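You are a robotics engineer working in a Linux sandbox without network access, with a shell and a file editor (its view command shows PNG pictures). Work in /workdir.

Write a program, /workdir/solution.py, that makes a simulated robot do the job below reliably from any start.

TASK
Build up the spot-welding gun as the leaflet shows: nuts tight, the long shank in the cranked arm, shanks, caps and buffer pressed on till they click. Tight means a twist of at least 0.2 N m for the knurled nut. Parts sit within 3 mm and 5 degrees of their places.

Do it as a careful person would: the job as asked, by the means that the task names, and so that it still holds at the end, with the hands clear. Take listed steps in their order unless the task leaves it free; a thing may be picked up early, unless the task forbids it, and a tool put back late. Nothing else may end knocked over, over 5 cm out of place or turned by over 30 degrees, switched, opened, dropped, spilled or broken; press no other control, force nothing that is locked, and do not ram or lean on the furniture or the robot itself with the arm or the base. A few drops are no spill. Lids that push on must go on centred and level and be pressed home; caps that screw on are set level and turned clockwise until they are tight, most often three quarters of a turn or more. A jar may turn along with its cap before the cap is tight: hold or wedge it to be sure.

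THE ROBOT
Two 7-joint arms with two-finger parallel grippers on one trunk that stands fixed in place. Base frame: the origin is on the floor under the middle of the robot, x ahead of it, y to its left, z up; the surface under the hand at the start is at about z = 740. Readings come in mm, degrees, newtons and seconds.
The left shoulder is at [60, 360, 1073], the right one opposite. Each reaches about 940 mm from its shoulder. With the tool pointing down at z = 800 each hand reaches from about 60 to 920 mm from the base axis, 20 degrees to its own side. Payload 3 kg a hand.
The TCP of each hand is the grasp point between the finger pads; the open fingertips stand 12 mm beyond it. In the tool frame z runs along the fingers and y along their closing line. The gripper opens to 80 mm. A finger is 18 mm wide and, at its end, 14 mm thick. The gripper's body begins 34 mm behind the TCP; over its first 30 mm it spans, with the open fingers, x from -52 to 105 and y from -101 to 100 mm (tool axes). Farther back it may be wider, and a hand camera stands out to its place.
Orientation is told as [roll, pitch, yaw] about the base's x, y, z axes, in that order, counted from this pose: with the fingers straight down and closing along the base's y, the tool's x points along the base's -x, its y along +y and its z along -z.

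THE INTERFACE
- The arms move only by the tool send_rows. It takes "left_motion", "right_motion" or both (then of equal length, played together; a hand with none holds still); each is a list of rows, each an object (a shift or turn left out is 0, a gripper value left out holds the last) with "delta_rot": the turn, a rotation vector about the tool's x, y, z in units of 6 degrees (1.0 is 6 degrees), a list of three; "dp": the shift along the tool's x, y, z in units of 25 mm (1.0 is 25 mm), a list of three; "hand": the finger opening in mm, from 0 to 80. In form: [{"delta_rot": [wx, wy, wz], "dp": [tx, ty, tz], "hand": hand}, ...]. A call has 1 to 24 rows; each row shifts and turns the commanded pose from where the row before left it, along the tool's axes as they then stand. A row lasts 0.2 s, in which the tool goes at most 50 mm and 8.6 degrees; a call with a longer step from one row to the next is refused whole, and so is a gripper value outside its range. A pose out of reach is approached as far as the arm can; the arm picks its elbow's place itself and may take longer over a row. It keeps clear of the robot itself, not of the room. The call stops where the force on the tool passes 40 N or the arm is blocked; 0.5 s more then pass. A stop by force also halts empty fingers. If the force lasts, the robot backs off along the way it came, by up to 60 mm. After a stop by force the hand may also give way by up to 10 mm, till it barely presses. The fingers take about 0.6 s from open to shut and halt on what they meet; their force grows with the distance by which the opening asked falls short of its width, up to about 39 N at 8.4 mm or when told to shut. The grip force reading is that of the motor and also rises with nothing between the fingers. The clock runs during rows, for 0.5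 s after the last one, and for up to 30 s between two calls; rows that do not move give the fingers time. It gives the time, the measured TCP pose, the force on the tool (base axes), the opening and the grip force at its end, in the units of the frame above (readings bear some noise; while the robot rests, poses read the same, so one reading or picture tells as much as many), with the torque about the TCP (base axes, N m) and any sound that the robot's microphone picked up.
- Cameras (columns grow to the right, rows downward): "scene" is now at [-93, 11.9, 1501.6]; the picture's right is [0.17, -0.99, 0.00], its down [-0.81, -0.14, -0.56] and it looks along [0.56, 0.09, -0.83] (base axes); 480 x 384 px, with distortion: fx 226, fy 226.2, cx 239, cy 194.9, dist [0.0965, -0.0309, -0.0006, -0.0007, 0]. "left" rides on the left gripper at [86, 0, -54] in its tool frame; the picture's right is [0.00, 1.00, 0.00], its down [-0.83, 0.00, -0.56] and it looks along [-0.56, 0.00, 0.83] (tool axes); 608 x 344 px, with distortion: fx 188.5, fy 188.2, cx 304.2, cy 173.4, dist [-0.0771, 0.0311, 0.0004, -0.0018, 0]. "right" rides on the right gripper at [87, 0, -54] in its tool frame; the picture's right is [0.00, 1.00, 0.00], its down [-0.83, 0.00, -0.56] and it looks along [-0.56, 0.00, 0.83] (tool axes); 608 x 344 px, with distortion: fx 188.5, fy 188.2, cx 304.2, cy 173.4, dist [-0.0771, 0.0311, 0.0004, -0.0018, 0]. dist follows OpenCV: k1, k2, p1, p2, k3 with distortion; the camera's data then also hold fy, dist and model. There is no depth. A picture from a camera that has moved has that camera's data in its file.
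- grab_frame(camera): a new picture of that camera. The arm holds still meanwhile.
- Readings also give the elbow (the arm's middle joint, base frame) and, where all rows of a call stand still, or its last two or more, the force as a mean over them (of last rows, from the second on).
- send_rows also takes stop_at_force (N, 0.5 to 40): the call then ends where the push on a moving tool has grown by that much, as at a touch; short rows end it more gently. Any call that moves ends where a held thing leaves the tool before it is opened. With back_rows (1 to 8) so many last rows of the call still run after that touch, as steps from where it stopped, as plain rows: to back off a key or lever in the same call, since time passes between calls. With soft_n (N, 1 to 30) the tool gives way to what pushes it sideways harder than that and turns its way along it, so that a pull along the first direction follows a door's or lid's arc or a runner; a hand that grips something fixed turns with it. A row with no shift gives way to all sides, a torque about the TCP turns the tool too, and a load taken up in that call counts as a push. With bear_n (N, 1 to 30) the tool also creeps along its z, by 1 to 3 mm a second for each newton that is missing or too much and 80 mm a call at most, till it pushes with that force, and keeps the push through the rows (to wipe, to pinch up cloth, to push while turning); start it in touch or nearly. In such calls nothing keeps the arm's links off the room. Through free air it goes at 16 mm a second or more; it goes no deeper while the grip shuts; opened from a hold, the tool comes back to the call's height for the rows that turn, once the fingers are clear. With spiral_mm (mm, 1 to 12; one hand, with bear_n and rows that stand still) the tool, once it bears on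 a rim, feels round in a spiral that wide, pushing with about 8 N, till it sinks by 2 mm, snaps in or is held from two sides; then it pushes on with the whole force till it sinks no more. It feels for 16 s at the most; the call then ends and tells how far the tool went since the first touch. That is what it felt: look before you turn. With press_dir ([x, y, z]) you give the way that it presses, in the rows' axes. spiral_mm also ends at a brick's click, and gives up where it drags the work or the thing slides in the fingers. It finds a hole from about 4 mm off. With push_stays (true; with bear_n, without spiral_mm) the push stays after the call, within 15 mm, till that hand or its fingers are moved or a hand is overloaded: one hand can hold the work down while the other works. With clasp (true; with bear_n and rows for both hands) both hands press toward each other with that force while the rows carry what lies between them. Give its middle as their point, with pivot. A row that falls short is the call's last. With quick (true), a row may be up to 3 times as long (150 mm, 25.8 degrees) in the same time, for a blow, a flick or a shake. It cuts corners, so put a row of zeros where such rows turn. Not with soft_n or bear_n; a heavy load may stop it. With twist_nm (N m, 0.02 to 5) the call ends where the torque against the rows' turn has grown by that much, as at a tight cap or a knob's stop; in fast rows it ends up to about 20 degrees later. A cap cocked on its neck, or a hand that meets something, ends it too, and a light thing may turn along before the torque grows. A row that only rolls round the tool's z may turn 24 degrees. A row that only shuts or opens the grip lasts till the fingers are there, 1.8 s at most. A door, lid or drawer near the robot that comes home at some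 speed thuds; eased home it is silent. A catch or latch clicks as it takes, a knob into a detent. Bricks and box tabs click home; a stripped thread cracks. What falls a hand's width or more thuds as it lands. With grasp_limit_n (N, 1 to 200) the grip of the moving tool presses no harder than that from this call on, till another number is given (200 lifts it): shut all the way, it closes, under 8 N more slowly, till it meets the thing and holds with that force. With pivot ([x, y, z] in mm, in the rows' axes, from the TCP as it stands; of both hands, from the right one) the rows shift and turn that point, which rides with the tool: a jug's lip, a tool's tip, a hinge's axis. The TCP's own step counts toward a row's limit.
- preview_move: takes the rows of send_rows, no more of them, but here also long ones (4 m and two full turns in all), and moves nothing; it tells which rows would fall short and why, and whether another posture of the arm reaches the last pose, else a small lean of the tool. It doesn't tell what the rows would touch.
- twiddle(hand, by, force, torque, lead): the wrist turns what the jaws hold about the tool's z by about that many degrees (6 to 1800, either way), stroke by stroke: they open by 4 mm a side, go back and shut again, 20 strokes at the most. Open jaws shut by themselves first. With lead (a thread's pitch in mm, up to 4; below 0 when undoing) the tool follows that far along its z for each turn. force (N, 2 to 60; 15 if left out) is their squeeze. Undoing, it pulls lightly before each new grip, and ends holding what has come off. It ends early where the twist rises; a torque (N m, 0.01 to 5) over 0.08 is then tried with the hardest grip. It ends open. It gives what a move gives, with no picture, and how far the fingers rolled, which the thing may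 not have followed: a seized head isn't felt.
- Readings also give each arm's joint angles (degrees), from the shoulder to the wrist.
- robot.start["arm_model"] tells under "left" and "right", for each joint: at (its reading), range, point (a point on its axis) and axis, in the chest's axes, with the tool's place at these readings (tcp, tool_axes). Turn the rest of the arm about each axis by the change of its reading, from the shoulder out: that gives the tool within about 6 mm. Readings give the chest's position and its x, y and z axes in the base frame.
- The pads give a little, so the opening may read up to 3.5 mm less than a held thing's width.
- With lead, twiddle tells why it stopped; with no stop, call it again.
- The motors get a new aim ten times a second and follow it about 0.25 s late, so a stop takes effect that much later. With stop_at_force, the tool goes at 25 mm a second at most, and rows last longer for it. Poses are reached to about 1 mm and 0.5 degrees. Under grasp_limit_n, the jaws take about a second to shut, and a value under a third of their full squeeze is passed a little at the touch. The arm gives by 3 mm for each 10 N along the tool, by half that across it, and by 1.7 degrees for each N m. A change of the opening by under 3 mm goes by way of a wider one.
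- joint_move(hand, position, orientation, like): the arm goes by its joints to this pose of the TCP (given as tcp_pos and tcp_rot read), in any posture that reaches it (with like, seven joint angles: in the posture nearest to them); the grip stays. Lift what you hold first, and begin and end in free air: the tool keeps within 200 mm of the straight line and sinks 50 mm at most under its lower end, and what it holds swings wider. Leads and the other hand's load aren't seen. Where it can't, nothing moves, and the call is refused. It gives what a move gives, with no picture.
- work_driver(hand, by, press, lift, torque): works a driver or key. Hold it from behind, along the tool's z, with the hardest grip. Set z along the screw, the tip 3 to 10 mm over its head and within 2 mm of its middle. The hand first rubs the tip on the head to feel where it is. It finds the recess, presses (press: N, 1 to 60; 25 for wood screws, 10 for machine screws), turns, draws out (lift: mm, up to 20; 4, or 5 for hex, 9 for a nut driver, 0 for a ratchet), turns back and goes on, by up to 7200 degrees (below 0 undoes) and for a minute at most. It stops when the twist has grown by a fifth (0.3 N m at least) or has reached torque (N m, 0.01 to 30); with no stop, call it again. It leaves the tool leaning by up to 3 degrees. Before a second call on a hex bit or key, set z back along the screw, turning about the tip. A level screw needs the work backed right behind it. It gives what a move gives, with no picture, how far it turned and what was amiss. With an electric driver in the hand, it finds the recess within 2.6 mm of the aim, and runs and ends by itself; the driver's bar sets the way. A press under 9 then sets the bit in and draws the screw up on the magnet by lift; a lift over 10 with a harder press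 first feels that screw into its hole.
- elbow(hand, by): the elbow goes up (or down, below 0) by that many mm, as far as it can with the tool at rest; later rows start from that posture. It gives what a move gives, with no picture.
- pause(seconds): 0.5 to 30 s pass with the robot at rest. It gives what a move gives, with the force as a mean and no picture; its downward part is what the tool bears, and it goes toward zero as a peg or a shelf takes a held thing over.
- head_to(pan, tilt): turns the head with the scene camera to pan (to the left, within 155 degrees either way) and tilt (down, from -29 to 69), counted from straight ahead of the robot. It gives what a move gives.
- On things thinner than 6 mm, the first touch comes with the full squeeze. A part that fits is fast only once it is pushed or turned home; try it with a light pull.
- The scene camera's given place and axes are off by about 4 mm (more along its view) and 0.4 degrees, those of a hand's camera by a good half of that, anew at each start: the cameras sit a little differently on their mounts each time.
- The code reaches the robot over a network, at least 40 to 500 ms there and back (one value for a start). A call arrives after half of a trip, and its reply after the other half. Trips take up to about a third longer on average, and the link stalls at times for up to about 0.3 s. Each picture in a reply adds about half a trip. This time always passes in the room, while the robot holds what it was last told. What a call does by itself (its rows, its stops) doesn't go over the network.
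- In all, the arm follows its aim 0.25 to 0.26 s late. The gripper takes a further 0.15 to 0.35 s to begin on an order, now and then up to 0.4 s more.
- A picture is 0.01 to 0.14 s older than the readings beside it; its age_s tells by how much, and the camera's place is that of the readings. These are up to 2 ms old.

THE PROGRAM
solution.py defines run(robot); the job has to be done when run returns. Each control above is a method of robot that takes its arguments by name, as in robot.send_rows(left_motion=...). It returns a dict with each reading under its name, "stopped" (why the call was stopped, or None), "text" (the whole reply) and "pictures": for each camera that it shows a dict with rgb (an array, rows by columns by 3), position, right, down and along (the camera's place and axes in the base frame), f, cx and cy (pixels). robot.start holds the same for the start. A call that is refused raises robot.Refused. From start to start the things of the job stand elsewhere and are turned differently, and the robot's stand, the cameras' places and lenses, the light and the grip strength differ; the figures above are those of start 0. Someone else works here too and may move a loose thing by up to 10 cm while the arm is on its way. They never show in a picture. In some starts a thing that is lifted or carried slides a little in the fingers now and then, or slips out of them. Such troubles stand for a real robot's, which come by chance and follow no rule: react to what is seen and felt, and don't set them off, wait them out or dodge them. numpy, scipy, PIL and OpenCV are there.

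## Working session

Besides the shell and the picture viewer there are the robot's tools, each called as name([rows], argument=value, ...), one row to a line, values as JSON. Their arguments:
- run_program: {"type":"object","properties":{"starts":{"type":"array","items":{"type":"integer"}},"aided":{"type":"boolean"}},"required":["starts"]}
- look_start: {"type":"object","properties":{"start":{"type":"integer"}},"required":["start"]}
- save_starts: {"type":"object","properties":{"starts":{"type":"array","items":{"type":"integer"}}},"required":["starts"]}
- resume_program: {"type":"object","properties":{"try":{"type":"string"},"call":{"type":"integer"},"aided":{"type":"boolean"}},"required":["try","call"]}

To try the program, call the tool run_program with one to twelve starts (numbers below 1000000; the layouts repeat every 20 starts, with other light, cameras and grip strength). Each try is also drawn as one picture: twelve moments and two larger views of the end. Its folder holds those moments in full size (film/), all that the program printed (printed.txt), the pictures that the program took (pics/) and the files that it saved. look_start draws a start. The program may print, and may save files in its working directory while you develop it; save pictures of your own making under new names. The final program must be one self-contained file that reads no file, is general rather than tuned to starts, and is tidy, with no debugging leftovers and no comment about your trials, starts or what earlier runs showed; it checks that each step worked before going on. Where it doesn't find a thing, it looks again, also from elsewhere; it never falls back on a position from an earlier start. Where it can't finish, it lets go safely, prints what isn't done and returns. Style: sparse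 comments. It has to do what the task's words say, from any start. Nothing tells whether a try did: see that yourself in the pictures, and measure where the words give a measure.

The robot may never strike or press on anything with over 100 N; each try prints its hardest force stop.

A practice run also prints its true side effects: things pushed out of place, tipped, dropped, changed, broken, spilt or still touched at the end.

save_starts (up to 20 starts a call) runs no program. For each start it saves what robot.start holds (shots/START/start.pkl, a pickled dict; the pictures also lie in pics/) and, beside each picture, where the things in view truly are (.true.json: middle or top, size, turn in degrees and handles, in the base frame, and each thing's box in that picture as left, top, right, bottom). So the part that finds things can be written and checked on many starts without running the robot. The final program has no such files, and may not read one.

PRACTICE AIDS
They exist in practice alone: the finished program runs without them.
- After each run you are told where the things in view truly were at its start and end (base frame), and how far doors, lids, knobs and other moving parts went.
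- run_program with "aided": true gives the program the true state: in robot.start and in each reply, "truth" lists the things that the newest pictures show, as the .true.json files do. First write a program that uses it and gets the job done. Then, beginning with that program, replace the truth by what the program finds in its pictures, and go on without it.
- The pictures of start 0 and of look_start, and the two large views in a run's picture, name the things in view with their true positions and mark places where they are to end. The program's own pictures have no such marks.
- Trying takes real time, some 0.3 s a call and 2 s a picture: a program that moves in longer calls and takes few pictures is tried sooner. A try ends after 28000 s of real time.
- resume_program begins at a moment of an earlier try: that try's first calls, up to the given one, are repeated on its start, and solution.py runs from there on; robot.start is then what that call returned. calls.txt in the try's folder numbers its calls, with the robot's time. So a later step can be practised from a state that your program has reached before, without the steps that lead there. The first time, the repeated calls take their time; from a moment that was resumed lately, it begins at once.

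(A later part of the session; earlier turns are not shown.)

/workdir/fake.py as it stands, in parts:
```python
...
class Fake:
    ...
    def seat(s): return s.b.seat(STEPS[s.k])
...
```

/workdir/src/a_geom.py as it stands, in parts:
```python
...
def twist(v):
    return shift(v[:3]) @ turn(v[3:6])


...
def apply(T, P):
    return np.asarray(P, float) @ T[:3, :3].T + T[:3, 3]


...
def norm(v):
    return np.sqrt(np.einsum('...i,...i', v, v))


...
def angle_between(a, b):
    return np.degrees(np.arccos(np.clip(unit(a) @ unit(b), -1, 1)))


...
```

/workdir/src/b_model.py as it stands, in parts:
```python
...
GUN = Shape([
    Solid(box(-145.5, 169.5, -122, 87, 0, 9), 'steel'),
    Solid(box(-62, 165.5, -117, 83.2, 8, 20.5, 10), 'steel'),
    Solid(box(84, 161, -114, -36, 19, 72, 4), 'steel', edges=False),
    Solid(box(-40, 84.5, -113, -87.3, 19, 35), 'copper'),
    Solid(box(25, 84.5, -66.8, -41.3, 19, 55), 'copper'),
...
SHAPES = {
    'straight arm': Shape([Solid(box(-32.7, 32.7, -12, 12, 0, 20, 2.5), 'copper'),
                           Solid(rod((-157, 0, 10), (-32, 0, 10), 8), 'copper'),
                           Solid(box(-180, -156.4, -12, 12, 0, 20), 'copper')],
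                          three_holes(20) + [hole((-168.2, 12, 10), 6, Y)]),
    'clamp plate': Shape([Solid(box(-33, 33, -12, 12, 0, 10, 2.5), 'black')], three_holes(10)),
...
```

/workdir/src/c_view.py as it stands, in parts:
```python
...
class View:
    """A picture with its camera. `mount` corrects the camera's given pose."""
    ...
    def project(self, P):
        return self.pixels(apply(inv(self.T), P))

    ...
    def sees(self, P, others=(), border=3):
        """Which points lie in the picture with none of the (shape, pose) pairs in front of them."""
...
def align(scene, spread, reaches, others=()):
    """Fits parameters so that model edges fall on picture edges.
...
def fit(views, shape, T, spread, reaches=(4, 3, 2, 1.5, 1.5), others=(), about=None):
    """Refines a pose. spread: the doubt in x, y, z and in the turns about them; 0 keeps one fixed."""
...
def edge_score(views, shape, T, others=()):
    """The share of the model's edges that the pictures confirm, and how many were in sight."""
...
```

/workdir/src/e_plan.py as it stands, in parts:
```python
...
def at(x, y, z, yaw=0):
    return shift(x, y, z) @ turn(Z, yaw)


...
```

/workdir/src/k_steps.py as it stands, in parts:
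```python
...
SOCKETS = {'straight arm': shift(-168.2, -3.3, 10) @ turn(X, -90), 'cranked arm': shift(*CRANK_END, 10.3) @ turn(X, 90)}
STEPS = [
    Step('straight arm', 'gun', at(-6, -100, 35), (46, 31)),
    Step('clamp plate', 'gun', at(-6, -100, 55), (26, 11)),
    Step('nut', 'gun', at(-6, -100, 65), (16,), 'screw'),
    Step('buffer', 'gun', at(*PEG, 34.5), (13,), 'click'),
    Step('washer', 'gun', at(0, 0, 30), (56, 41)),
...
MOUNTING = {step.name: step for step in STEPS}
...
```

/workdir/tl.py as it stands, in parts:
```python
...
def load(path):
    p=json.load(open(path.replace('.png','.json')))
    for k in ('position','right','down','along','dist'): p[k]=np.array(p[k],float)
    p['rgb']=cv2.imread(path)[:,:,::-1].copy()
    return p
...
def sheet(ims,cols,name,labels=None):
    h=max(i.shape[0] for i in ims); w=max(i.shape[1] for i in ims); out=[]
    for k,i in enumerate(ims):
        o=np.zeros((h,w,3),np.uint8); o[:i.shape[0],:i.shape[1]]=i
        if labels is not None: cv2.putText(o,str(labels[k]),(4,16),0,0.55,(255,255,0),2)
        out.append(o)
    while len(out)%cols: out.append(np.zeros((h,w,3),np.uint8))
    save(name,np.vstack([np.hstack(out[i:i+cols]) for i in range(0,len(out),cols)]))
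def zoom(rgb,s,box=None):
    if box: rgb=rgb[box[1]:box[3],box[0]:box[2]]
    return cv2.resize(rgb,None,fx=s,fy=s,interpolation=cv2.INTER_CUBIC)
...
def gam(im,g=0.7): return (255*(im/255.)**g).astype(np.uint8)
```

run_program(starts=[112,113,114,115,116,117,118,119,120,121,122,123], aided=false)

```text
start 112: the program ran to its end; ended at 2037 s after 1321 calls; force stops 0; side effects: none; picture: runs/023_start112/film.png
truly, at the start (base frame, mm): straight copper arm middle [412.0, 138.0, 750.0], turned -97.0 degrees; black clamp plate middle [619.0, 340.0, 745.0], turned -162.0 degrees; thrust washer middle [627.0, -110.0, 757.0], turned -90.0 degrees; cranked moving arm middle [454.0, 498.0, 760.0], turned -104.0 degrees; large pivot bush middle [569.0, -341.0, 752.0], turned -64.0 degrees; spacer sleeve middle [419.0, -47.0, 755.0], turned 126.0 degrees; green side plate middle [458.0, 314.0, 745.0], turned 36.0 degrees; small link bush middle [441.0, -333.0, 747.0], turned 105.0 degrees; link pin middle [460.0, -389.0, 759.0], turned 40.0 degrees; braided copper shunt middle [659.0, 494.0, 747.0], turned 8.0 degrees; knurled nut middle [371.0, 293.0, 747.0], turned 18.0 degrees; knurled nut middle [727.0, -47.0, 747.0], turned 32.0 degrees; knurled nut middle [390.0, -127.0, 747.0], turned -179.0 degrees; knurled nut middle [345.0, -205.0, 747.0], turned -35.0 degrees; knurled nut middle [428.0, -223.0, 747.0], turned 66.0 degrees; rubber buffer middle [572.0, -65.0, 749.0], turned -39.0 degrees
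truly, at the end (base frame, mm): straight copper arm middle [496.0, 220.0, 785.0], turned -90.0 degrees; black clamp plate middle [496.0, 146.0, 800.0], turned 90.0 degrees; cranked moving arm middle [624.0, 223.0, 795.0], turned -90.0 degrees; spacer sleeve middle [596.0, 76.0, 785.0], turned 126.0 degrees; green side plate middle [596.0, 108.0, 805.0], turned -90.0 degrees; small link bush middle [658.0, 133.0, 793.0], turned 173.0 degrees; link pin middle [658.0, 133.0, 793.0], turned 80.0 degrees; braided copper shunt middle [585.0, 150.0, 802.0], turned -90.0 degrees; knurled nut middle [496.0, 146.0, 812.0], turned 3.0 degrees; knurled nut middle [596.0, 140.0, 818.0], turned 83.0 degrees; knurled nut middle [596.0, 76.0, 818.0], turned -142.0 degrees; knurled nut middle [628.0, 200.0, 807.0], turned -8.0 degrees; knurled nut middle [542.0, 102.0, 807.0], turned 109.0 degrees; rubber buffer middle [663.0, 184.0, 784.0], turned 39.0 degrees; short electrode shank middle [512.0, 315.0, 785.0], turned 90.0 degrees; domed electrode cap middle [533.0, 315.0, 785.0], turned 90.0 degrees

start 113: the program ran to its end; ended at 1989 s after 1294 calls; force stops 0; side effects: none; picture: runs/023_start113/film.png
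truly, at the start (base frame, mm): straight copper arm middle [426.0, 187.0, 750.0], turned -89.0 degrees; black clamp plate middle [526.0, 272.0, 745.0], turned -118.0 degrees; thrust washer middle [677.0, -160.0, 757.0], turned -90.0 degrees; cranked moving arm middle [538.0, 428.0, 760.0], turned -91.0 degrees; large pivot bush middle [758.0, -301.0, 752.0], turned -94.0 degrees; spacer sleeve middle [459.0, -394.0, 755.0], turned 89.0 degrees; green side plate middle [481.0, 79.0, 745.0], turned -90.0 degrees; small link bush middle [461.0, -116.0, 747.0], turned -83.0 degrees; link pin middle [724.0, -385.0, 759.0], turned -146.0 degrees; braided copper shunt middle [690.0, 338.0, 747.0], turned -156.0 degrees; knurled nut middle [475.0, -71.0, 747.0], turned -125.0 degrees; knurled nut middle [403.0, 4.0, 747.0], turned -154.0 degrees; knurled nut middle [466.0, -232.0, 747.0], turned 171.0 degrees; knurled nut middle [557.0, -391.0, 747.0], turned 67.0 degrees; knurled nut middle [458.0, -182.0, 747.0], turned 174.0 degrees; rubber buffer middle [775.0, -106.0, 749.0], turned 179.0 degrees
truly, at the end (base frame, mm): straight copper arm middle [546.0, 170.0, 785.0], turned -90.0 degrees; black clamp plate middle [546.0, 96.0, 800.0], turned -90.0 degrees; cranked moving arm middle [673.0, 173.0, 795.0], turned -90.0 degrees; spacer sleeve middle [646.0, 26.0, 785.0], turned 119.0 degrees; green side plate middle [646.0, 58.0, 805.0], turned -90.0 degrees; small link bush middle [708.0, 83.0, 793.0], turned -43.0 degrees; link pin middle [708.0, 82.0, 793.0], turned -123.0 degrees; braided copper shunt middle [635.0, 101.0, 802.0], turned -90.0 degrees; knurled nut middle [646.0, 90.0, 818.0], turned -120.0 degrees; knurled nut middle [546.0, 96.0, 812.0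], turned -156.0 degrees; knurled nut middle [592.0, 52.0, 807.0], turned -147.0 degrees; knurled nut middle [677.0, 150.0, 807.0], turned 18.0 degrees; knurled nut middle [646.0, 26.0, 818.0], turned -156.0 degrees; rubber buffer middle [713.0, 134.0, 784.0], turned -166.0 degrees; short electrode shank middle [563.0, 265.0, 785.0], turned 90.0 degrees; domed electrode cap middle [584.0, 265.0, 785.0], turned 90.0 degrees

start 114: the program ran to its end; ended at 2628 s after 1387 calls; force stops 0; side effects: none; picture: runs/023_start114/film.png
truly, at the start (base frame, mm): straight copper arm middle [258.0, 267.0, 750.0], turned -88.0 degrees; black clamp plate middle [407.0, 431.0, 745.0], turned -135.0 degrees; thrust washer middle [527.0, -60.0, 757.0], turned -90.0 degrees; cranked moving arm middle [309.0, 668.0, 760.0], turned -101.0 degrees; large pivot bush middle [600.0, -261.0, 752.0], turned 75.0 degrees; spacer sleeve middle [274.0, -117.0, 755.0], turned 179.0 degrees; green side plate middle [329.0, 96.0, 745.0], turned 58.0 degrees; small link bush middle [324.0, -115.0, 747.0], turned -130.0 degrees; link pin middle [412.0, 9.0, 759.0], turned 42.0 degrees; braided copper shunt middle [626.0, 569.0, 747.0], turned 167.0 degrees; knurled nut middle [333.0, 207.0, 747.0], turned 163.0 degrees; knurled nut middle [281.0, -3.0, 747.0], turned -5.0 degrees; knurled nut middle [330.0, 3.0, 747.0], turned 176.0 degrees; knurled nut middle [291.0, -275.0, 747.0], turned 29.0 degrees; knurled nut middle [344.0, -310.0, 747.0], turned 42.0 degrees; rubber buffer middle [260.0, -172.0, 749.0], turned 90.0 degrees
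truly, at the end (base frame, mm): straight copper arm middle [395.0, 270.0, 785.0], turned -89.0 degrees; black clamp plate middle [396.0, 196.0, 800.0], turned 90.0 degrees; cranked moving arm middle [524.0, 273.0, 795.0], turned -90.0 degrees; spacer sleeve middle [496.0, 126.0, 785.0], turned -144.0 degrees; green side plate middle [496.0, 158.0, 805.0], turned 90.0 degrees; small link bush middle [558.0, 182.0, 793.0], turned -73.0 degrees; link pin middle [558.0, 182.0, 793.0], turned 124.0 degrees; braided copper shunt middle [485.0, 201.0, 802.0], turned -91.0 degrees; knurled nut middle [528.0, 250.0, 807.0], turned 173.0 degrees; knurled nut middle [496.0, 190.0, 818.0], turned -15.0 degrees; knurled nut middle [396.0, 196.0, 812.0], turned 161.0 degrees; knurled nut middle [496.0, 126.0, 818.0], turned 82.0 degrees; knurled nut middle [442.0, 152.0, 807.0], turned 15.0 degrees; rubber buffer middle [563.0, 234.0, 784.0], turned 149.0 degrees; short electrode shank middle [410.0, 365.0, 785.0], turned 91.0 degrees; domed electrode cap middle [431.0, 366.0, 785.0], turned 91.0 degrees

start 115: the program ran to its end; ended at 2011 s after 1259 calls; force stops 1, the hardest at 40 N; side effects: none; picture: runs/023_start115/film.png
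truly, at the start (base frame, mm): straight copper arm middle [367.0, 121.0, 750.0], turned -105.0 degrees; black clamp plate middle [497.0, 287.0, 745.0], turned 63.0 degrees; thrust washer middle [577.0, -210.0, 757.0], turned -90.0 degrees; cranked moving arm middle [351.0, 428.0, 760.0], turned -94.0 degrees; large pivot bush middle [572.0, -152.0, 752.0], turned -90.0 degrees; spacer sleeve middle [332.0, -349.0, 755.0], turned 9.0 degrees; green side plate middle [588.0, 261.0, 745.0], turned 127.0 degrees; small link bush middle [729.0, -191.0, 747.0], turned 121.0 degrees; link pin middle [371.0, -172.0, 759.0], turned 154.0 degrees; braided copper shunt middle [608.0, 481.0, 747.0], turned 65.0 degrees; knurled nut middle [363.0, -77.0, 747.0], turned -52.0 degrees; knurled nut middle [275.0, -119.0, 747.0], turned 54.0 degrees; knurled nut middle [338.0, -436.0, 747.0], turned -107.0 degrees; knurled nut middle [287.0, 12.0, 747.0], turned -149.0 degrees; knurled nut middle [368.0, -276.0, 747.0], turned -50.0 degrees; rubber buffer middle [705.0, -395.0, 749.0], turned -135.0 degrees
truly, at the end (base frame, mm): straight copper arm middle [446.0, 120.0, 785.0], turned -90.0 degrees; black clamp plate middle [446.0, 46.0, 800.0], turned 90.0 degrees; cranked moving arm middle [574.0, 123.0, 795.0], turned -90.0 degrees; spacer sleeve middle [546.0, -24.0, 785.0], turned 84.0 degrees; green side plate middle [546.0, 8.0, 805.0], turned 90.0 degrees; small link bush middle [608.0, 32.0, 793.0], turned 139.0 degrees; link pin middle [608.0, 32.0, 793.0], turned -146.0 degrees; braided copper shunt middle [535.0, 51.0, 802.0], turned -90.0 degrees; knurled nut middle [446.0, 46.0, 812.0], turned -35.0 degrees; knurled nut middle [546.0, -24.0, 818.0], turned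 75.0 degrees; knurled nut middle [578.0, 100.0, 807.0], turned -123.0 degrees; knurled nut middle [546.0, 40.0, 818.0], turned -161.0 degrees; knurled nut middle [492.0, 2.0, 807.0], turned -82.0 degrees; rubber buffer middle [613.0, 84.0, 784.0], turned -89.0 degrees; short electrode shank middle [462.0, 215.0, 785.0], turned 90.0 degrees; domed electrode cap middle [483.0, 215.0, 785.0], turned 90.0 degrees

start 116: the program ran to its end; ended at 2327 s after 1371 calls; force stops 0; side effects: none; picture: runs/023_start116/film.png
truly, at the start (base frame, mm): straight copper arm middle [353.0, 209.0, 750.0], turned -93.0 degrees; black clamp plate middle [704.0, 446.0, 745.0], turned 61.0 degrees; thrust washer middle [636.0, -163.0, 757.0], turned -91.0 degrees; cranked moving arm middle [420.0, 428.0, 760.0], turned 24.0 degrees; large pivot bush middle [343.0, -109.0, 752.0], turned -164.0 degrees; spacer sleeve middle [703.0, -97.0, 755.0], turned 136.0 degrees; green side plate middle [423.0, 149.0, 745.0], turned -104.0 degrees; small link bush middle [415.0, 54.0, 747.0], turned 17.0 degrees; link pin middle [407.0, 0.0, 759.0], turned -34.0 degrees; braided copper shunt middle [632.0, 300.0, 747.0], turned -150.0 degrees; knurled nut middle [557.0, -102.0, 747.0], turned 89.0 degrees; knurled nut middle [349.0, -22.0, 747.0], turned 133.0 degrees; knurled nut middle [418.0, -322.0, 747.0], turned -93.0 degrees; knurled nut middle [378.0, -238.0, 747.0], turned -107.0 degrees; knurled nut middle [736.0, -241.0, 747.0], turned 13.0 degrees; rubber buffer middle [721.0, -313.0, 749.0], turned -158.0 degrees
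truly, at the end (base frame, mm): straight copper arm middle [496.0, 170.0, 785.0], turned -90.0 degrees; black clamp plate middle [496.0, 96.0, 800.0], turned -90.0 degrees; cranked moving arm middle [624.0, 174.0, 795.0], turned -90.0 degrees; spacer sleeve middle [596.0, 26.0, 785.0], turned -172.0 degrees; green side plate middle [596.0, 58.0, 805.0], turned -90.0 degrees; small link bush middle [658.0, 83.0, 793.0], turned -5.0 degrees; link pin middle [658.0, 82.0, 793.0], turned -32.0 degrees; braided copper shunt middle [586.0, 100.0, 802.0], turned -90.0 degrees; knurled nut middle [628.0, 151.0, 807.0], turned 146.0 degrees; knurled nut middle [496.0, 96.0, 812.0], turned 132.0 degrees; knurled nut middle [542.0, 52.0, 807.0], turned -33.0 degrees; knurled nut middle [596.0, 26.0, 818.0], turned -91.0 degrees; knurled nut middle [596.0, 90.0, 818.0], turned 44.0 degrees; rubber buffer middle [663.0, 134.0, 784.0], turned -97.0 degrees; short electrode shank middle [512.0, 265.0, 785.0], turned 90.0 degrees; domed electrode cap middle [534.0, 265.0, 785.0], turned 90.0 degrees

start 117: the program ran to its end; ended at 2434 s after 1242 calls; force stops 0; side effects: none; picture: runs/023_start117/film.png
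truly, at the start (base frame, mm): straight copper arm middle [317.0, 240.0, 750.0], turned -82.0 degrees; black clamp plate middle [625.0, 361.0, 745.0], turned -69.0 degrees; thrust washer middle [589.0, -112.0, 757.0], turned -89.0 degrees; cranked moving arm middle [339.0, 499.0, 760.0], turned -35.0 degrees; large pivot bush middle [382.0, -161.0, 752.0], turned 113.0 degrees; spacer sleeve middle [311.0, -167.0, 755.0], turned -21.0 degrees; green side plate middle [532.0, 365.0, 745.0], turned -118.0 degrees; link pin middle [617.0, -358.0, 759.0], turned -148.0 degrees; braided copper shunt middle [576.0, 511.0, 747.0], turned -140.0 degrees; knurled nut middle [357.0, -77.0, 747.0], turned 154.0 degrees; knurled nut middle [352.0, 40.0, 747.0], turned -95.0 degrees; knurled nut middle [519.0, -50.0, 747.0], turned 56.0 degrees; knurled nut middle [666.0, 62.0, 747.0], turned 5.0 degrees; knurled nut middle [407.0, -314.0, 747.0], turned -160.0 degrees; rubber buffer middle [542.0, -208.0, 757.0], turned -116.0 degrees; short electrode shank middle [460.0, -109.0, 756.0], turned 91.0 degrees
truly, at the end (base frame, mm): straight copper arm middle [446.0, 220.0, 785.0], turned -90.0 degrees; black clamp plate middle [446.0, 146.0, 800.0], turned -90.0 degrees; cranked moving arm middle [574.0, 223.0, 795.0], turned -91.0 degrees; spacer sleeve middle [546.0, 76.0, 785.0], turned 9.0 degrees; green side plate middle [546.0, 108.0, 805.0], turned 90.0 degrees; small link bush middle [608.0, 132.0, 793.0], turned 33.0 degrees; link pin middle [608.0, 132.0, 793.0], turned -101.0 degrees; braided copper shunt middle [536.0, 151.0, 802.0], turned -90.0 degrees; knurled nut middle [546.0, 140.0, 818.0], turned 161.0 degrees; knurled nut middle [446.0, 146.0, 812.0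], turned -86.0 degrees; knurled nut middle [578.0, 200.0, 807.0], turned 128.0 degrees; knurled nut middle [546.0, 76.0, 818.0], turned -20.0 degrees; knurled nut middle [492.0, 102.0, 807.0], turned -119.0 degrees; rubber buffer middle [613.0, 184.0, 784.0], turned -71.0 degrees; short electrode shank middle [461.0, 315.0, 785.0], turned 90.0 degrees; domed electrode cap middle [483.0, 315.0, 785.0], turned 90.0 degrees

start 118: the program ran to its end; ended at 2166 s after 1384 calls; force stops 0; side effects: none; picture: runs/023_start118/film.png
truly, at the start (base frame, mm): straight copper arm middle [372.0, 230.0, 750.0], turned -90.0 degrees; black clamp plate middle [620.0, 397.0, 745.0], turned -63.0 degrees; thrust washer middle [627.0, -110.0, 757.0], turned -90.0 degrees; cranked moving arm middle [401.0, 498.0, 760.0], turned -101.0 degrees; large pivot bush middle [437.0, -258.0, 752.0], turned 106.0 degrees; spacer sleeve middle [377.0, 6.0, 755.0], turned 169.0 degrees; green side plate middle [421.0, 171.0, 745.0], turned -96.0 degrees; small link bush middle [679.0, -309.0, 747.0], turned 54.0 degrees; link pin middle [520.0, -304.0, 759.0], turned 9.0 degrees; braided copper shunt middle [644.0, 648.0, 747.0], turned 60.0 degrees; knurled nut middle [359.0, -75.0, 747.0], turned -160.0 degrees; knurled nut middle [726.0, -32.0, 747.0], turned 129.0 degrees; knurled nut middle [375.0, 70.0, 747.0], turned -38.0 degrees; knurled nut middle [464.0, 73.0, 748.0], turned 12.0 degrees; knurled nut middle [384.0, -273.0, 747.0], turned -91.0 degrees; rubber buffer middle [668.0, -201.0, 749.0], turned -92.0 degrees
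truly, at the end (base frame, mm): straight copper arm middle [496.0, 220.0, 785.0], turned -90.0 degrees; black clamp plate middle [496.0, 146.0, 800.0], turned -90.0 degrees; cranked moving arm middle [625.0, 223.0, 795.0], turned -91.0 degrees; spacer sleeve middle [596.0, 76.0, 785.0], turned -179.0 degrees; green side plate middle [596.0, 108.0, 805.0], turned -90.0 degrees; small link bush middle [658.0, 132.0, 793.0], turned 103.0 degrees; link pin middle [658.0, 132.0, 793.0], turned 56.0 degrees; braided copper shunt middle [585.0, 150.0, 802.0], turned -90.0 degrees; knurled nut middle [596.0, 140.0, 818.0], turned -115.0 degrees; knurled nut middle [542.0, 102.0, 807.0], turned -172.0 degrees; knurled nut middle [496.0, 146.0, 812.0], turned -37.0 degrees; knurled nut middle [628.0, 200.0, 807.0], turned 6.0 degrees; knurled nut middle [596.0, 76.0, 818.0], turned -57.0 degrees; rubber buffer middle [663.0, 184.0, 784.0], turned -94.0 degrees; short electrode shank middle [511.0, 315.0, 785.0], turned 90.0 degrees; domed electrode cap middle [533.0, 315.0, 785.0], turned 90.0 degrees

start 119: the program ran to its end; ended at 2077 s after 1370 calls; force stops 0; side effects: none; picture: runs/023_start119/film.png
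truly, at the start (base frame, mm): straight copper arm middle [410.0, 194.0, 750.0], turned -88.0 degrees; black clamp plate middle [529.0, 284.0, 745.0], turned -2.0 degrees; thrust washer middle [678.0, -154.0, 757.0], turned -98.0 degrees; cranked moving arm middle [451.0, 466.0, 760.0], turned -109.0 degrees; large pivot bush middle [420.0, -341.0, 752.0], turned -176.0 degrees; spacer sleeve middle [746.0, -113.0, 755.0], turned -157.0 degrees; green side plate middle [474.0, 102.0, 745.0], turned -97.0 degrees; small link bush middle [617.0, -291.0, 755.0], turned 59.0 degrees; link pin middle [543.0, -375.0, 759.0], turned -30.0 degrees; braided copper shunt middle [676.0, 398.0, 747.0], turned 78.0 degrees; knurled nut middle [462.0, 213.0, 747.0], turned -32.0 degrees; knurled nut middle [465.0, -98.0, 747.0], turned 40.0 degrees; knurled nut middle [470.0, -48.0, 747.0], turned 101.0 degrees; knurled nut middle [595.0, -399.0, 747.0], turned -89.0 degrees; knurled nut middle [464.0, -252.0, 747.0], turned -132.0 degrees; rubber buffer middle [707.0, -349.0, 749.0], turned -178.0 degrees
truly, at the end (base frame, mm): straight copper arm middle [545.0, 170.0, 785.0], turned -90.0 degrees; black clamp plate middle [546.0, 96.0, 800.0], turned -90.0 degrees; cranked moving arm middle [674.0, 173.0, 795.0], turned -91.0 degrees; spacer sleeve middle [646.0, 27.0, 785.0], turned -113.0 degrees; green side plate middle [646.0, 58.0, 805.0], turned -90.0 degrees; small link bush middle [708.0, 82.0, 793.0], turned 65.0 degrees; link pin middle [708.0, 83.0, 793.0], turned 34.0 degrees; braided copper shunt middle [635.0, 100.0, 802.0], turned -90.0 degrees; knurled nut middle [546.0, 96.0, 812.0], turned -96.0 degrees; knurled nut middle [646.0, 26.0, 818.0],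 turned 44.0 degrees; knurled nut middle [646.0, 90.0, 818.0], turned 123.0 degrees; knurled nut middle [678.0, 150.0, 807.0], turned -78.0 degrees; knurled nut middle [592.0, 52.0, 807.0], turned -75.0 degrees; rubber buffer middle [713.0, 134.0, 784.0], turned -163.0 degrees; short electrode shank middle [561.0, 265.0, 785.0], turned 90.0 degrees; domed electrode cap middle [582.0, 265.0, 785.0], turned 90.0 degrees

start 120: the program ran to its end; ended at 3432 s after 1860 calls; force stops 0; side effects: none; picture: runs/023_start120/film.png
truly, at the start (base frame, mm): straight copper arm middle [257.0, 215.0, 750.0], turned -83.0 degrees; black clamp plate middle [352.0, 302.0, 745.0], turned -92.0 degrees; thrust washer middle [599.0, -163.0, 757.0], turned -87.0 degrees; cranked moving arm middle [482.0, 562.0, 760.0], turned -139.0 degrees; large pivot bush middle [502.0, -93.0, 752.0], turned -97.0 degrees; spacer sleeve middle [337.0, -248.0, 755.0], turned -38.0 degrees; green side plate middle [331.0, 111.0, 745.0], turned -83.0 degrees; small link bush middle [601.0, -211.0, 755.0], turned 175.0 degrees; link pin middle [274.0, -68.0, 759.0], turned 153.0 degrees; braided copper shunt middle [485.0, 353.0, 747.0], turned 166.0 degrees; knurled nut middle [248.0, 62.0, 747.0], turned 168.0 degrees; knurled nut middle [275.0, -273.0, 747.0], turned 76.0 degrees; knurled nut middle [268.0, -182.0, 747.0], turned 166.0 degrees; knurled nut middle [373.0, -184.0, 747.0], turned 78.0 degrees; knurled nut middle [331.0, 12.0, 747.0], turned 138.0 degrees; rubber buffer middle [395.0, -393.0, 749.0], turned 71.0 degrees
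truly, at the end (base frame, mm): straight copper arm middle [395.0, 170.0, 785.0], turned -89.0 degrees; black clamp plate middle [396.0, 96.0, 800.0], turned -90.0 degrees; cranked moving arm middle [524.0, 173.0, 795.0], turned -90.0 degrees; spacer sleeve middle [496.0, 26.0, 785.0], turned -8.0 degrees; green side plate middle [496.0, 58.0, 805.0], turned -90.0 degrees; small link bush middle [558.0, 82.0, 793.0], turned 138.0 degrees; link pin middle [558.0, 82.0, 793.0], turned -168.0 degrees; braided copper shunt middle [485.0, 100.0, 802.0], turned -91.0 degrees; knurled nut middle [396.0, 96.0, 812.0], turned 154.0 degrees; knurled nut middle [442.0, 52.0, 807.0], turned 56.0 degrees; knurled nut middle [496.0, 26.0, 818.0], turned -144.0 degrees; knurled nut middle [496.0, 90.0, 818.0], turned 119.0 degrees; knurled nut middle [528.0, 150.0, 807.0], turned -75.0 degrees; rubber buffer middle [563.0, 134.0, 784.0], turned 58.0 degrees; domed electrode cap middle [432.0, 265.0, 785.0], turned 91.0 degrees; long electrode shank middle [511.0, 265.0, 785.0], turned 90.0 degrees

start 121: the program ran to its end; ended at 2208 s after 1468 calls; force stops 0; side effects: none; picture: runs/023_start121/film.png
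truly, at the start (base frame, mm): straight copper arm middle [437.0, 269.0, 750.0], turned 106.0 degrees; black clamp plate middle [456.0, 476.0, 745.0], turned 37.0 degrees; thrust washer middle [677.0, -60.0, 757.0], turned -90.0 degrees; cranked moving arm middle [493.0, 580.0, 760.0], turned 0.0 degrees; large pivot bush middle [759.0, 15.0, 752.0], turned 17.0 degrees; spacer sleeve middle [456.0, -290.0, 755.0], turned 46.0 degrees; green side plate middle [472.0, 34.0, 745.0], turned 11.0 degrees; small link bush middle [391.0, 21.0, 747.0], turned 131.0 degrees; link pin middle [435.0, 86.0, 759.0], turned -134.0 degrees; braided copper shunt middle [751.0, 554.0, 747.0], turned -119.0 degrees; knurled nut middle [384.0, 106.0, 747.0], turned -116.0 degrees; knurled nut middle [667.0, -277.0, 747.0], turned 83.0 degrees; knurled nut middle [445.0, -79.0, 747.0], turned -11.0 degrees; knurled nut middle [433.0, -189.0, 747.0], turned 17.0 degrees; knurled nut middle [461.0, 130.0, 747.0], turned -95.0 degrees; rubber buffer middle [397.0, -118.0, 749.0], turned -55.0 degrees
truly, at the end (base frame, mm): straight copper arm middle [546.0, 270.0, 785.0], turned -90.0 degrees; black clamp plate middle [546.0, 196.0, 800.0], turned -90.0 degrees; cranked moving arm middle [675.0, 274.0, 795.0], turned -91.0 degrees; spacer sleeve middle [646.0, 126.0, 785.0], turned 113.0 degrees; green side plate middle [646.0, 159.0, 805.0], turned -90.0 degrees; small link bush middle [708.0, 183.0, 793.0], turned 139.0 degrees; link pin middle [708.0, 182.0, 793.0], turned -123.0 degrees; braided copper shunt middle [636.0, 201.0, 802.0], turned -90.0 degrees; knurled nut middle [646.0, 190.0, 818.0], turned -98.0 degrees; knurled nut middle [678.0, 251.0, 807.0], turned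 47.0 degrees; knurled nut middle [646.0, 126.0, 818.0], turned 27.0 degrees; knurled nut middle [592.0, 152.0, 807.0], turned -20.0 degrees; knurled nut middle [546.0, 196.0, 812.0], turned 175.0 degrees; rubber buffer middle [713.0, 234.0, 784.0], turned -10.0 degrees; short electrode shank middle [562.0, 365.0, 785.0], turned 90.0 degrees; domed electrode cap middle [584.0, 365.0, 785.0], turned 90.0 degrees

start 122: the program ran to its end; ended at 2379 s after 1291 calls; force stops 0; side effects: none; picture: runs/023_start122/film.png
truly, at the start (base frame, mm): straight copper arm middle [321.0, 68.0, 750.0], turned -87.0 degrees; black clamp plate middle [582.0, 233.0, 745.0], turned -15.0 degrees; thrust washer middle [577.0, -210.0, 757.0], turned -90.0 degrees; cranked moving arm middle [368.0, 361.0, 760.0], turned 85.0 degrees; large pivot bush middle [685.0, 145.0, 752.0], turned -149.0 degrees; spacer sleeve middle [356.0, -400.0, 755.0], turned -60.0 degrees; green side plate middle [376.0, 70.0, 745.0], turned -94.0 degrees; small link bush middle [646.0, -293.0, 747.0], turned 70.0 degrees; link pin middle [660.0, -77.0, 759.0], turned -95.0 degrees; braided copper shunt middle [599.0, 348.0, 747.0], turned 33.0 degrees; knurled nut middle [305.0, -84.0, 747.0], turned -106.0 degrees; knurled nut middle [306.0, -355.0, 747.0], turned -144.0 degrees; knurled nut middle [331.0, -292.0, 747.0], turned 178.0 degrees; knurled nut middle [309.0, -234.0, 747.0], turned 156.0 degrees; knurled nut middle [381.0, -17.0, 747.0], turned -179.0 degrees; rubber buffer middle [649.0, -197.0, 749.0], turned 18.0 degrees
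truly, at the end (base frame, mm): straight copper arm middle [446.0, 120.0, 785.0], turned -90.0 degrees; black clamp plate middle [446.0, 46.0, 800.0], turned -90.0 degrees; cranked moving arm middle [574.0, 123.0, 795.0], turned -90.0 degrees; spacer sleeve middle [546.0, -24.0, 785.0], turned -45.0 degrees; green side plate middle [546.0, 8.0, 805.0], turned -90.0 degrees; small link bush middle [608.0, 32.0, 793.0], turned 105.0 degrees; link pin middle [608.0, 32.0, 793.0], turned -78.0 degrees; braided copper shunt middle [535.0, 50.0, 802.0], turned -91.0 degrees; knurled nut middle [446.0, 46.0, 812.0], turned -124.0 degrees; knurled nut middle [578.0, 100.0, 807.0], turned -103.0 degrees; knurled nut middle [492.0, 2.0, 807.0], turned 131.0 degrees; knurled nut middle [546.0, -24.0, 818.0], turned 178.0 degrees; knurled nut middle [546.0, 40.0, 818.0], turned -135.0 degrees; rubber buffer middle [613.0, 84.0, 784.0], turned 78.0 degrees; short electrode shank middle [462.0, 215.0, 785.0], turned 90.0 degrees; domed electrode cap middle [484.0, 215.0, 785.0], turned 90.0 degrees

start 123: the program ran to its end; ended at 2481 s after 1284 calls; force stops 0; side effects: none; picture: runs/023_start123/film.png
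truly, at the start (base frame, mm): straight copper arm middle [293.0, 279.0, 750.0], turned -89.0 degrees; black clamp plate middle [383.0, 362.0, 745.0], turned -99.0 degrees; thrust washer middle [577.0, -110.0, 757.0], turned -90.0 degrees; cranked moving arm middle [352.0, 530.0, 760.0], turned -119.0 degrees; large pivot bush middle [646.0, -196.0, 752.0], turned -144.0 degrees; spacer sleeve middle [495.0, -62.0, 755.0], turned -81.0 degrees; green side plate middle [529.0, 373.0, 745.0], turned -63.0 degrees; link pin middle [495.0, -268.0, 767.0], turned -175.0 degrees; braided copper shunt middle [619.0, 523.0, 747.0], turned -124.0 degrees; knurled nut middle [349.0, -140.0, 747.0], turned -13.0 degrees; knurled nut middle [315.0, 78.0, 747.0], turned 55.0 degrees; knurled nut middle [344.0, -6.0, 747.0], turned 167.0 degrees; knurled nut middle [328.0, -237.0, 747.0], turned 45.0 degrees; knurled nut middle [665.0, -255.0, 747.0], turned -162.0 degrees; rubber buffer middle [681.0, -172.0, 749.0], turned -99.0 degrees; short electrode shank middle [447.0, -104.0, 756.0], turned 90.0 degrees
truly, at the end (base frame, mm): straight copper arm middle [446.0, 220.0, 785.0], turned -90.0 degrees; black clamp plate middle [446.0, 146.0, 800.0], turned 90.0 degrees; cranked moving arm middle [574.0, 223.0, 795.0], turned -90.0 degrees; spacer sleeve middle [546.0, 76.0, 785.0], turned -20.0 degrees; green side plate middle [546.0, 108.0, 805.0], turned 90.0 degrees; small link bush middle [608.0, 132.0, 793.0], turned -145.0 degrees; link pin middle [608.0, 132.0, 793.0], turned -145.0 degrees; braided copper shunt middle [536.0, 150.0, 802.0], turned -90.0 degrees; knurled nut middle [546.0, 76.0, 818.0], turned 22.0 degrees; knurled nut middle [446.0, 146.0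, 812.0], turned 43.0 degrees; knurled nut middle [546.0, 140.0, 818.0], turned 172.0 degrees; knurled nut middle [492.0, 102.0, 807.0], turned -2.0 degrees; knurled nut middle [578.0, 200.0, 807.0], turned 164.0 degrees; rubber buffer middle [613.0, 184.0, 784.0], turned -84.0 degrees; short electrode shank middle [462.0, 315.0, 785.0], turned 90.0 degrees; domed electrode cap middle [483.0, 315.0, 785.0], turned 90.0 degrees
```

```bash
cd /workdir; md5sum solution.py; for s in $(seq 112 123); do echo "$s: [$(cat runs/023_start$s/printed.txt)] pics $(ls runs/023_start$s/pics/*.png | wc -l)"; done; ls runs/023_start120 runs/023_start120/film; ls runs/023_start120/pics | tail -8; python -c "
from PIL import Image; import glob
for f in sorted(glob.glob('runs/023_start120/film/*')): print(f, Image.open(f).size)"
```

```text
470f67e17b6ddebb5061652a135fa43f  solution.py
112: [] pics 137
113: [] pics 141
114: [] pics 124
115: [] pics 127
116: [] pics 152
117: [] pics 129
118: [] pics 153
119: [] pics 138
120: [] pics 141
121: [] pics 161
122: [] pics 139
123: [] pics 141
runs/023_start120:
calls.txt
film
film.png
pics
printed.txt
solution.py

runs/023_start120/film:
00_0s.png
01_80s.png
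02_159s.png
03_310s.png
04_594s.png
05_907s.png
06_1118s.png
07_1530s.png
08_2091s.png
09_2713s.png
10_3008s.png
11_3432s.png
896_left.json
896_left.png
901_left.json
901_left.png
996_left.json
996_left.png
999_left.json
999_left.png
runs/023_start120/film/00_0s.png (640, 400)
runs/023_start120/film/01_80s.png (640, 400)
runs/023_start120/film/02_159s.png (640, 400)
runs/023_start120/film/03_310s.png (640, 400)
runs/023_start120/film/04_594s.png (640, 400)
runs/023_start120/film/05_907s.png (640, 400)
runs/023_start120/film/06_1118s.png (640, 400)
runs/023_start120/film/07_1530s.png (640, 400)
runs/023_start120/film/08_2091s.png (640, 400)
runs/023_start120/film/09_2713s.png (640, 400)
runs/023_start120/film/10_3008s.png (640, 400)
runs/023_start120/film/11_3432s.png (640, 400)
```

View /workdir/runs/023_start120/film.png

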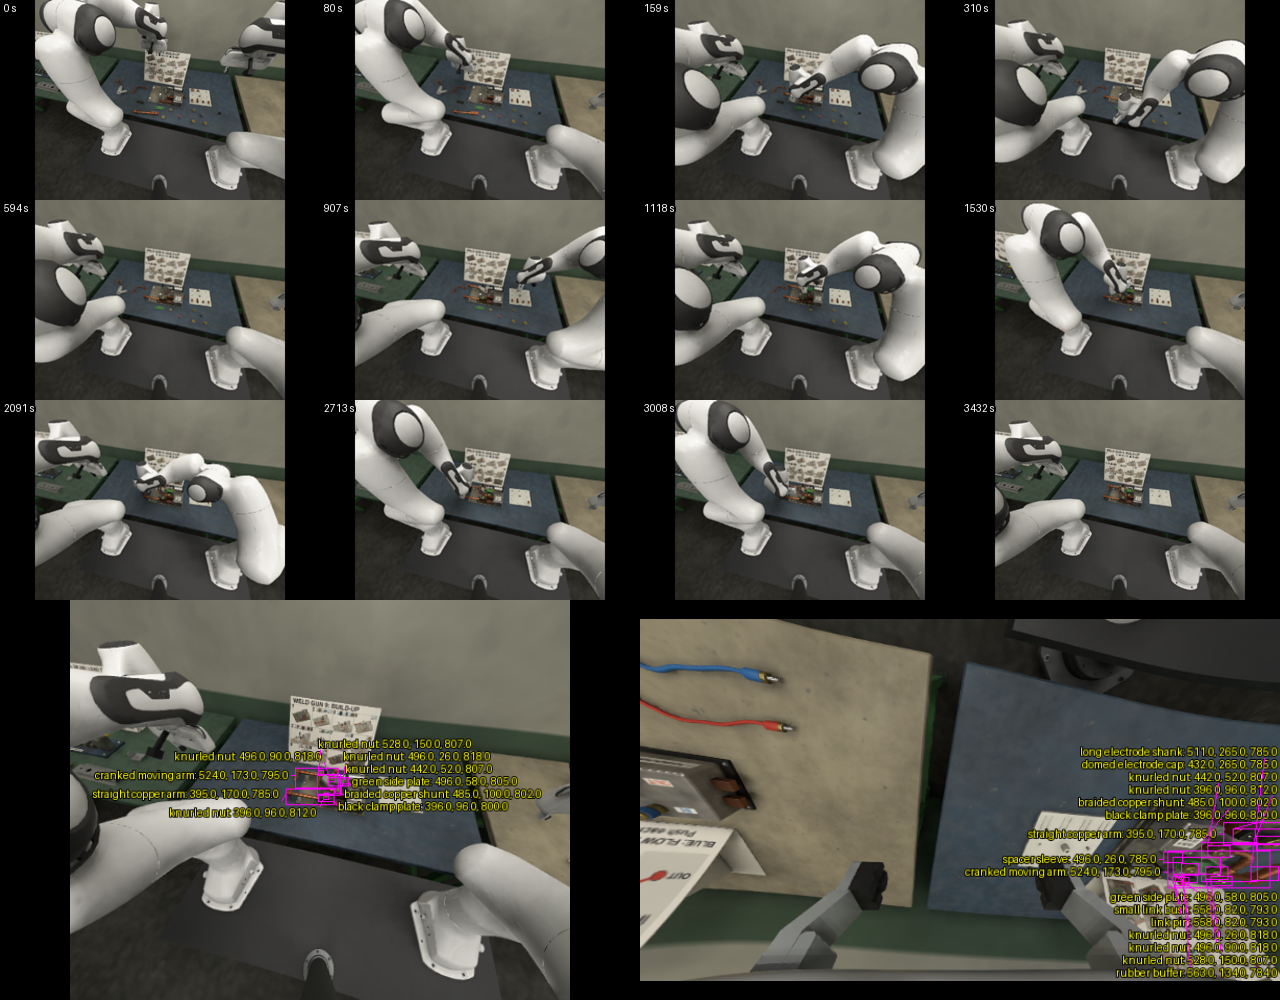

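```bash
cd /workdir; export OMP_NUM_THREADS=1 PYTHONPATH=.:$PYTHONPATH; cat runs/023_start120/pics/999_left.json; echo; cat > chk.py <<'E'
from dev import *
import glob,os
from PIL import Image
PIV={112:(596,140),113:(646,90),114:(496,190),115:(546,40),116:(596,90),117:(546,140),118:(596,140),119:(646,90),120:(496,90),121:(646,190),122:(546,40),123:(546,140)}
def vw(f):
    d=json.load(open(f[:-4]+'.json')); d['rgb']=np.array(Image.open(f).convert('RGB')); d.setdefault('f',d.get('fx')); v=View(d); v.f_=os.path.basename(f); return v
ims=[];lab=[]
for s,p in PIV.items():
    fs=sorted(glob.glob(f'runs/023_start{s}/pics/*t.png'),key=lambda f:int(os.path.basename(f).split('_')[0]))
    gun=at(*p,740,-90); tip=apply(gun,(-174,-35,45))
    vs=[vw(f) for f in fs[-3:]]
    v=min((v for v in vs if v.sees(np.array([apply(gun,(-174,y,45)) for y in(-100,36)])).all()),key=lambda v:norm(v.eye-tip))
    g=fit([v],GUN,gun,(3,3,3,.3,.3,.3),(6,4,3,2,1.5)); out=[]
    H={n:fit([v],SHAPES[n],g@MOUNTING[n].seat,(.5,.5,0,0,0,1.5),(5,3,2,1.5),about=g@MOUNTING[n].seat) for n in SOCKETS}
    for st in STEPS[16:]:
        T=H[st.host]@st.seat; P=fit([v],SHAPES[st.name],T,(2,2,0,0,0,3),(3,2,1.5)); nominal=g@MOUNTING[st.host].seat@st.seat; c=SHAPES[st.name].centre
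        out.append('%s %.1fmm %.0fdeg q%.2f'%(st.name,norm(apply(P,c)-apply(nominal,c)),angle_between(P[:3,2],nominal[:3,2]),edge_score([v],SHAPES[st.name],P)[0]))
    print(s,v.f_,fs[-1].split('/')[-1],' | '.join(out))
    c=v.project(apply(g,(-70,-20,45))); lo=np.clip(c-(150,112),0,v.size-(300,225)).astype(int)
    ims.append(gam(zoom(np.clip(v.img,0,255).astype(np.uint8),2,[*lo,*(lo+(300,225))]),0.7)); lab.append(str(s))
sheet(ims[:6],3,'v/a.png',lab[:6]); sheet(ims[6:],3,'v/b.png',lab[6:])
E
timeout 300 python chk.py
```

```text
{"position": [393.0, 26.7, 879.1], "right": [0.2631, -0.9647, 0.0017], "down": [-0.9265, -0.2522, 0.2793], "along": [-0.269, -0.0751, -0.9602], "f": 188.5, "cx": 304.2, "cy": 173.4, "fy": 188.2, "dist": [-0.0771, 0.0311, 0.0004, -0.0018, 0], "model": "radial", "age_s": 0.105}
112 1382_left.png 1387_left.png short shank 2.3mm 1deg q0.35 | long shank 2.1mm 0deg q0.35 | cap 2.2mm 1deg q0.67 | cap 3.2mm 0deg q0.67
113 1355_left.png 1359_left.png short shank 1.6mm 1deg q0.31 | long shank 0.9mm 0deg q0.29 | cap 1.2mm 0deg q0.68 | cap 0.4mm 0deg q0.40Traceback (most recent call last):
  File "/workdir/chk.py", line 12, in <module>
    v=min((v for v in vs if v.sees(np.array([apply(gun,(-174,y,45)) for y in(-100,36)])).all()),key=lambda v:norm(v.eye-tip))
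ValueError: min() iterable argument is empty
```

```bash
cd /workdir; export OMP_NUM_THREADS=1 PYTHONPATH=.:$PYTHONPATH; cat > chk.py <<'E'
from dev import *
import glob,os
from PIL import Image
PIV={112:(596,140),113:(646,90),114:(496,190),115:(546,40),116:(596,90),117:(546,140),118:(596,140),119:(646,90),120:(496,90),121:(646,190),122:(546,40),123:(546,140)}
def vw(f):
    d=json.load(open(f[:-4]+'.json')); d['rgb']=np.array(Image.open(f).convert('RGB')); v=View(d); v.f_=os.path.basename(f); v.hand=v.f_.split('_')[1]; return v
ims=[];lab=[]
for s,p in PIV.items():
    fs=sorted(glob.glob(f'runs/023_start{s}/pics/*t.png'),key=lambda f:int(os.path.basename(f).split('_')[0]))
    gun=at(*p,740,-90); tip=apply(gun,(-174,-35,45)); cal={}
    allv=[vw(f) for f in fs[2:26]]
    for h in('left.png','right.png'):
        own=[v for v in allv if v.hand==h][:4]
        x=align(lambda x:[(v,v.given@twist(x[:6]),GUN,gun@at(*x[6:10])) for v in own],(2,2,3,.2,.2,.2,3,3,.3,1),(6,4,3,2,1.5,1.5)); cal[h]=twist(x[:6]),gun@at(*x[6:10])
    vs=[vw(f) for f in fs[-6:]]
    for v in vs: v.T=v.given@cal[v.hand][0]
    ok=[v for v in vs if v.sees(np.array([apply(gun,(-174,y,45)) for y in(-95,30)])).all()]
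    v=[u for u in ok if norm(u.eye-tip)<230][-1]; g=cal[v.hand][1]; out=[]
    H={n:fit([v],SHAPES[n],g@MOUNTING[n].seat,(.5,.5,0,0,0,1.5),(5,3,2,1.5),about=g@MOUNTING[n].seat) for n in SOCKETS}
    for st in STEPS[16:]:
        T=H[st.host]@st.seat; P=fit([v],SHAPES[st.name],T,(2,2,0,0,0,3),(3,2,1.5)); nominal=g@MOUNTING[st.host].seat@st.seat; c=SHAPES[st.name].centre
        out.append('%s %.1fmm %.0fdeg q%.2f'%(st.name,norm(apply(P,c)-apply(nominal,c)),angle_between(P[:3,2],nominal[:3,2]),edge_score([v],SHAPES[st.name],P)[0]))
    print(s,v.f_,'%d from last'%(len(vs)-1-vs.index(v)),'d%.0f'%norm(v.eye-tip),' | '.join(out))
    c=v.project(apply(g,(-90,-20,45))); lo=np.clip(c-(150,112),0,v.size-(300,225)).astype(int)
    ims.append(gam(zoom(np.clip(v.img,0,255).astype(np.uint8),2,[*lo,*(lo+(300,225))]),0.7)); lab.append(str(s))
sheet(ims[:6],3,'v/a.png',lab[:6]); sheet(ims[6:],3,'v/b.png',lab[6:])
E
timeout 300 python chk.py
```

```text
112 1361_left.png 4 from last d219 short shank 1.9mm 1deg q0.34 | long shank 1.5mm 0deg q0.35 | cap 2.3mm 0deg q0.71 | cap 2.8mm 1deg q0.43
113 1355_left.png 2 from last d214 short shank 1.4mm 1deg q0.31 | long shank 1.2mm 0deg q0.28 | cap 1.6mm 0deg q0.71 | cap 0.1mm 1deg q0.42
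114 1409_left.png 3 from last d140 short shank 1.8mm 1deg q0.29 | long shank 2.9mm 1deg q0.58 | cap 3.4mm 1deg q0.80 | cap 1.6mm 1deg q0.71
115 1321_left.png 2 from last d216 short shank 1.2mm 1deg q0.42 | long shank 0.9mm 1deg q0.35 | cap 1.6mm 0deg q0.70 | cap 2.3mm 0deg q0.88
116 1425_left.png 3 from last d210 short shank 1.3mm 0deg q0.40 | long shank 0.5mm 0deg q0.39 | cap 1.4mm 0deg q0.79 | cap 2.1mm 0deg q0.40
117 1258_left.png 3 from last d140 short shank 1.2mm 1deg q0.43 | long shank 2.3mm 1deg q0.51 | cap 1.8mm 1deg q0.64 | cap 1.1mm 1deg q0.68
118 1438_left.png 2 from last d227 short shank 2.1mm 1deg q0.41 | long shank 2.5mm 0deg q0.42 | cap 2.4mm 0deg q0.68 | cap 2.4mm 1deg q0.46
119 1431_left.png 2 from last d212 short shank 2.8mm 1deg q0.43 | long shank 0.1mm 1deg q0.39 | cap 3.2mm 0deg q0.71 | cap 1.8mm 0deg q0.38
120 1864_right.png 4 from last d134 short shank 2.3mm 1deg q0.39 | long shank 3.4mm 1deg q0.39 | cap 3.1mm 0deg q0.77 | cap 3.2mm 1deg q0.21
121 1522_left.png 2 from last d227 short shank 1.8mm 1deg q0.45 | long shank 2.0mm 0deg q0.41 | cap 1.7mm 0deg q0.77 | cap 2.0mm 0deg q0.45
122 1311_right.png 4 from last d131 short shank 1.7mm 1deg q0.46 | long shank 1.3mm 0deg q0.51 | cap 1.7mm 1deg q0.86 | cap 0.9mm 0deg q0.39
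123 1348_left.png 2 from last d214 short shank 1.7mm 1deg q0.37 | long shank 0.4mm 0deg q0.37 | cap 2.1mm 0deg q0.80 | cap 3.1mm 0deg q0.88
```

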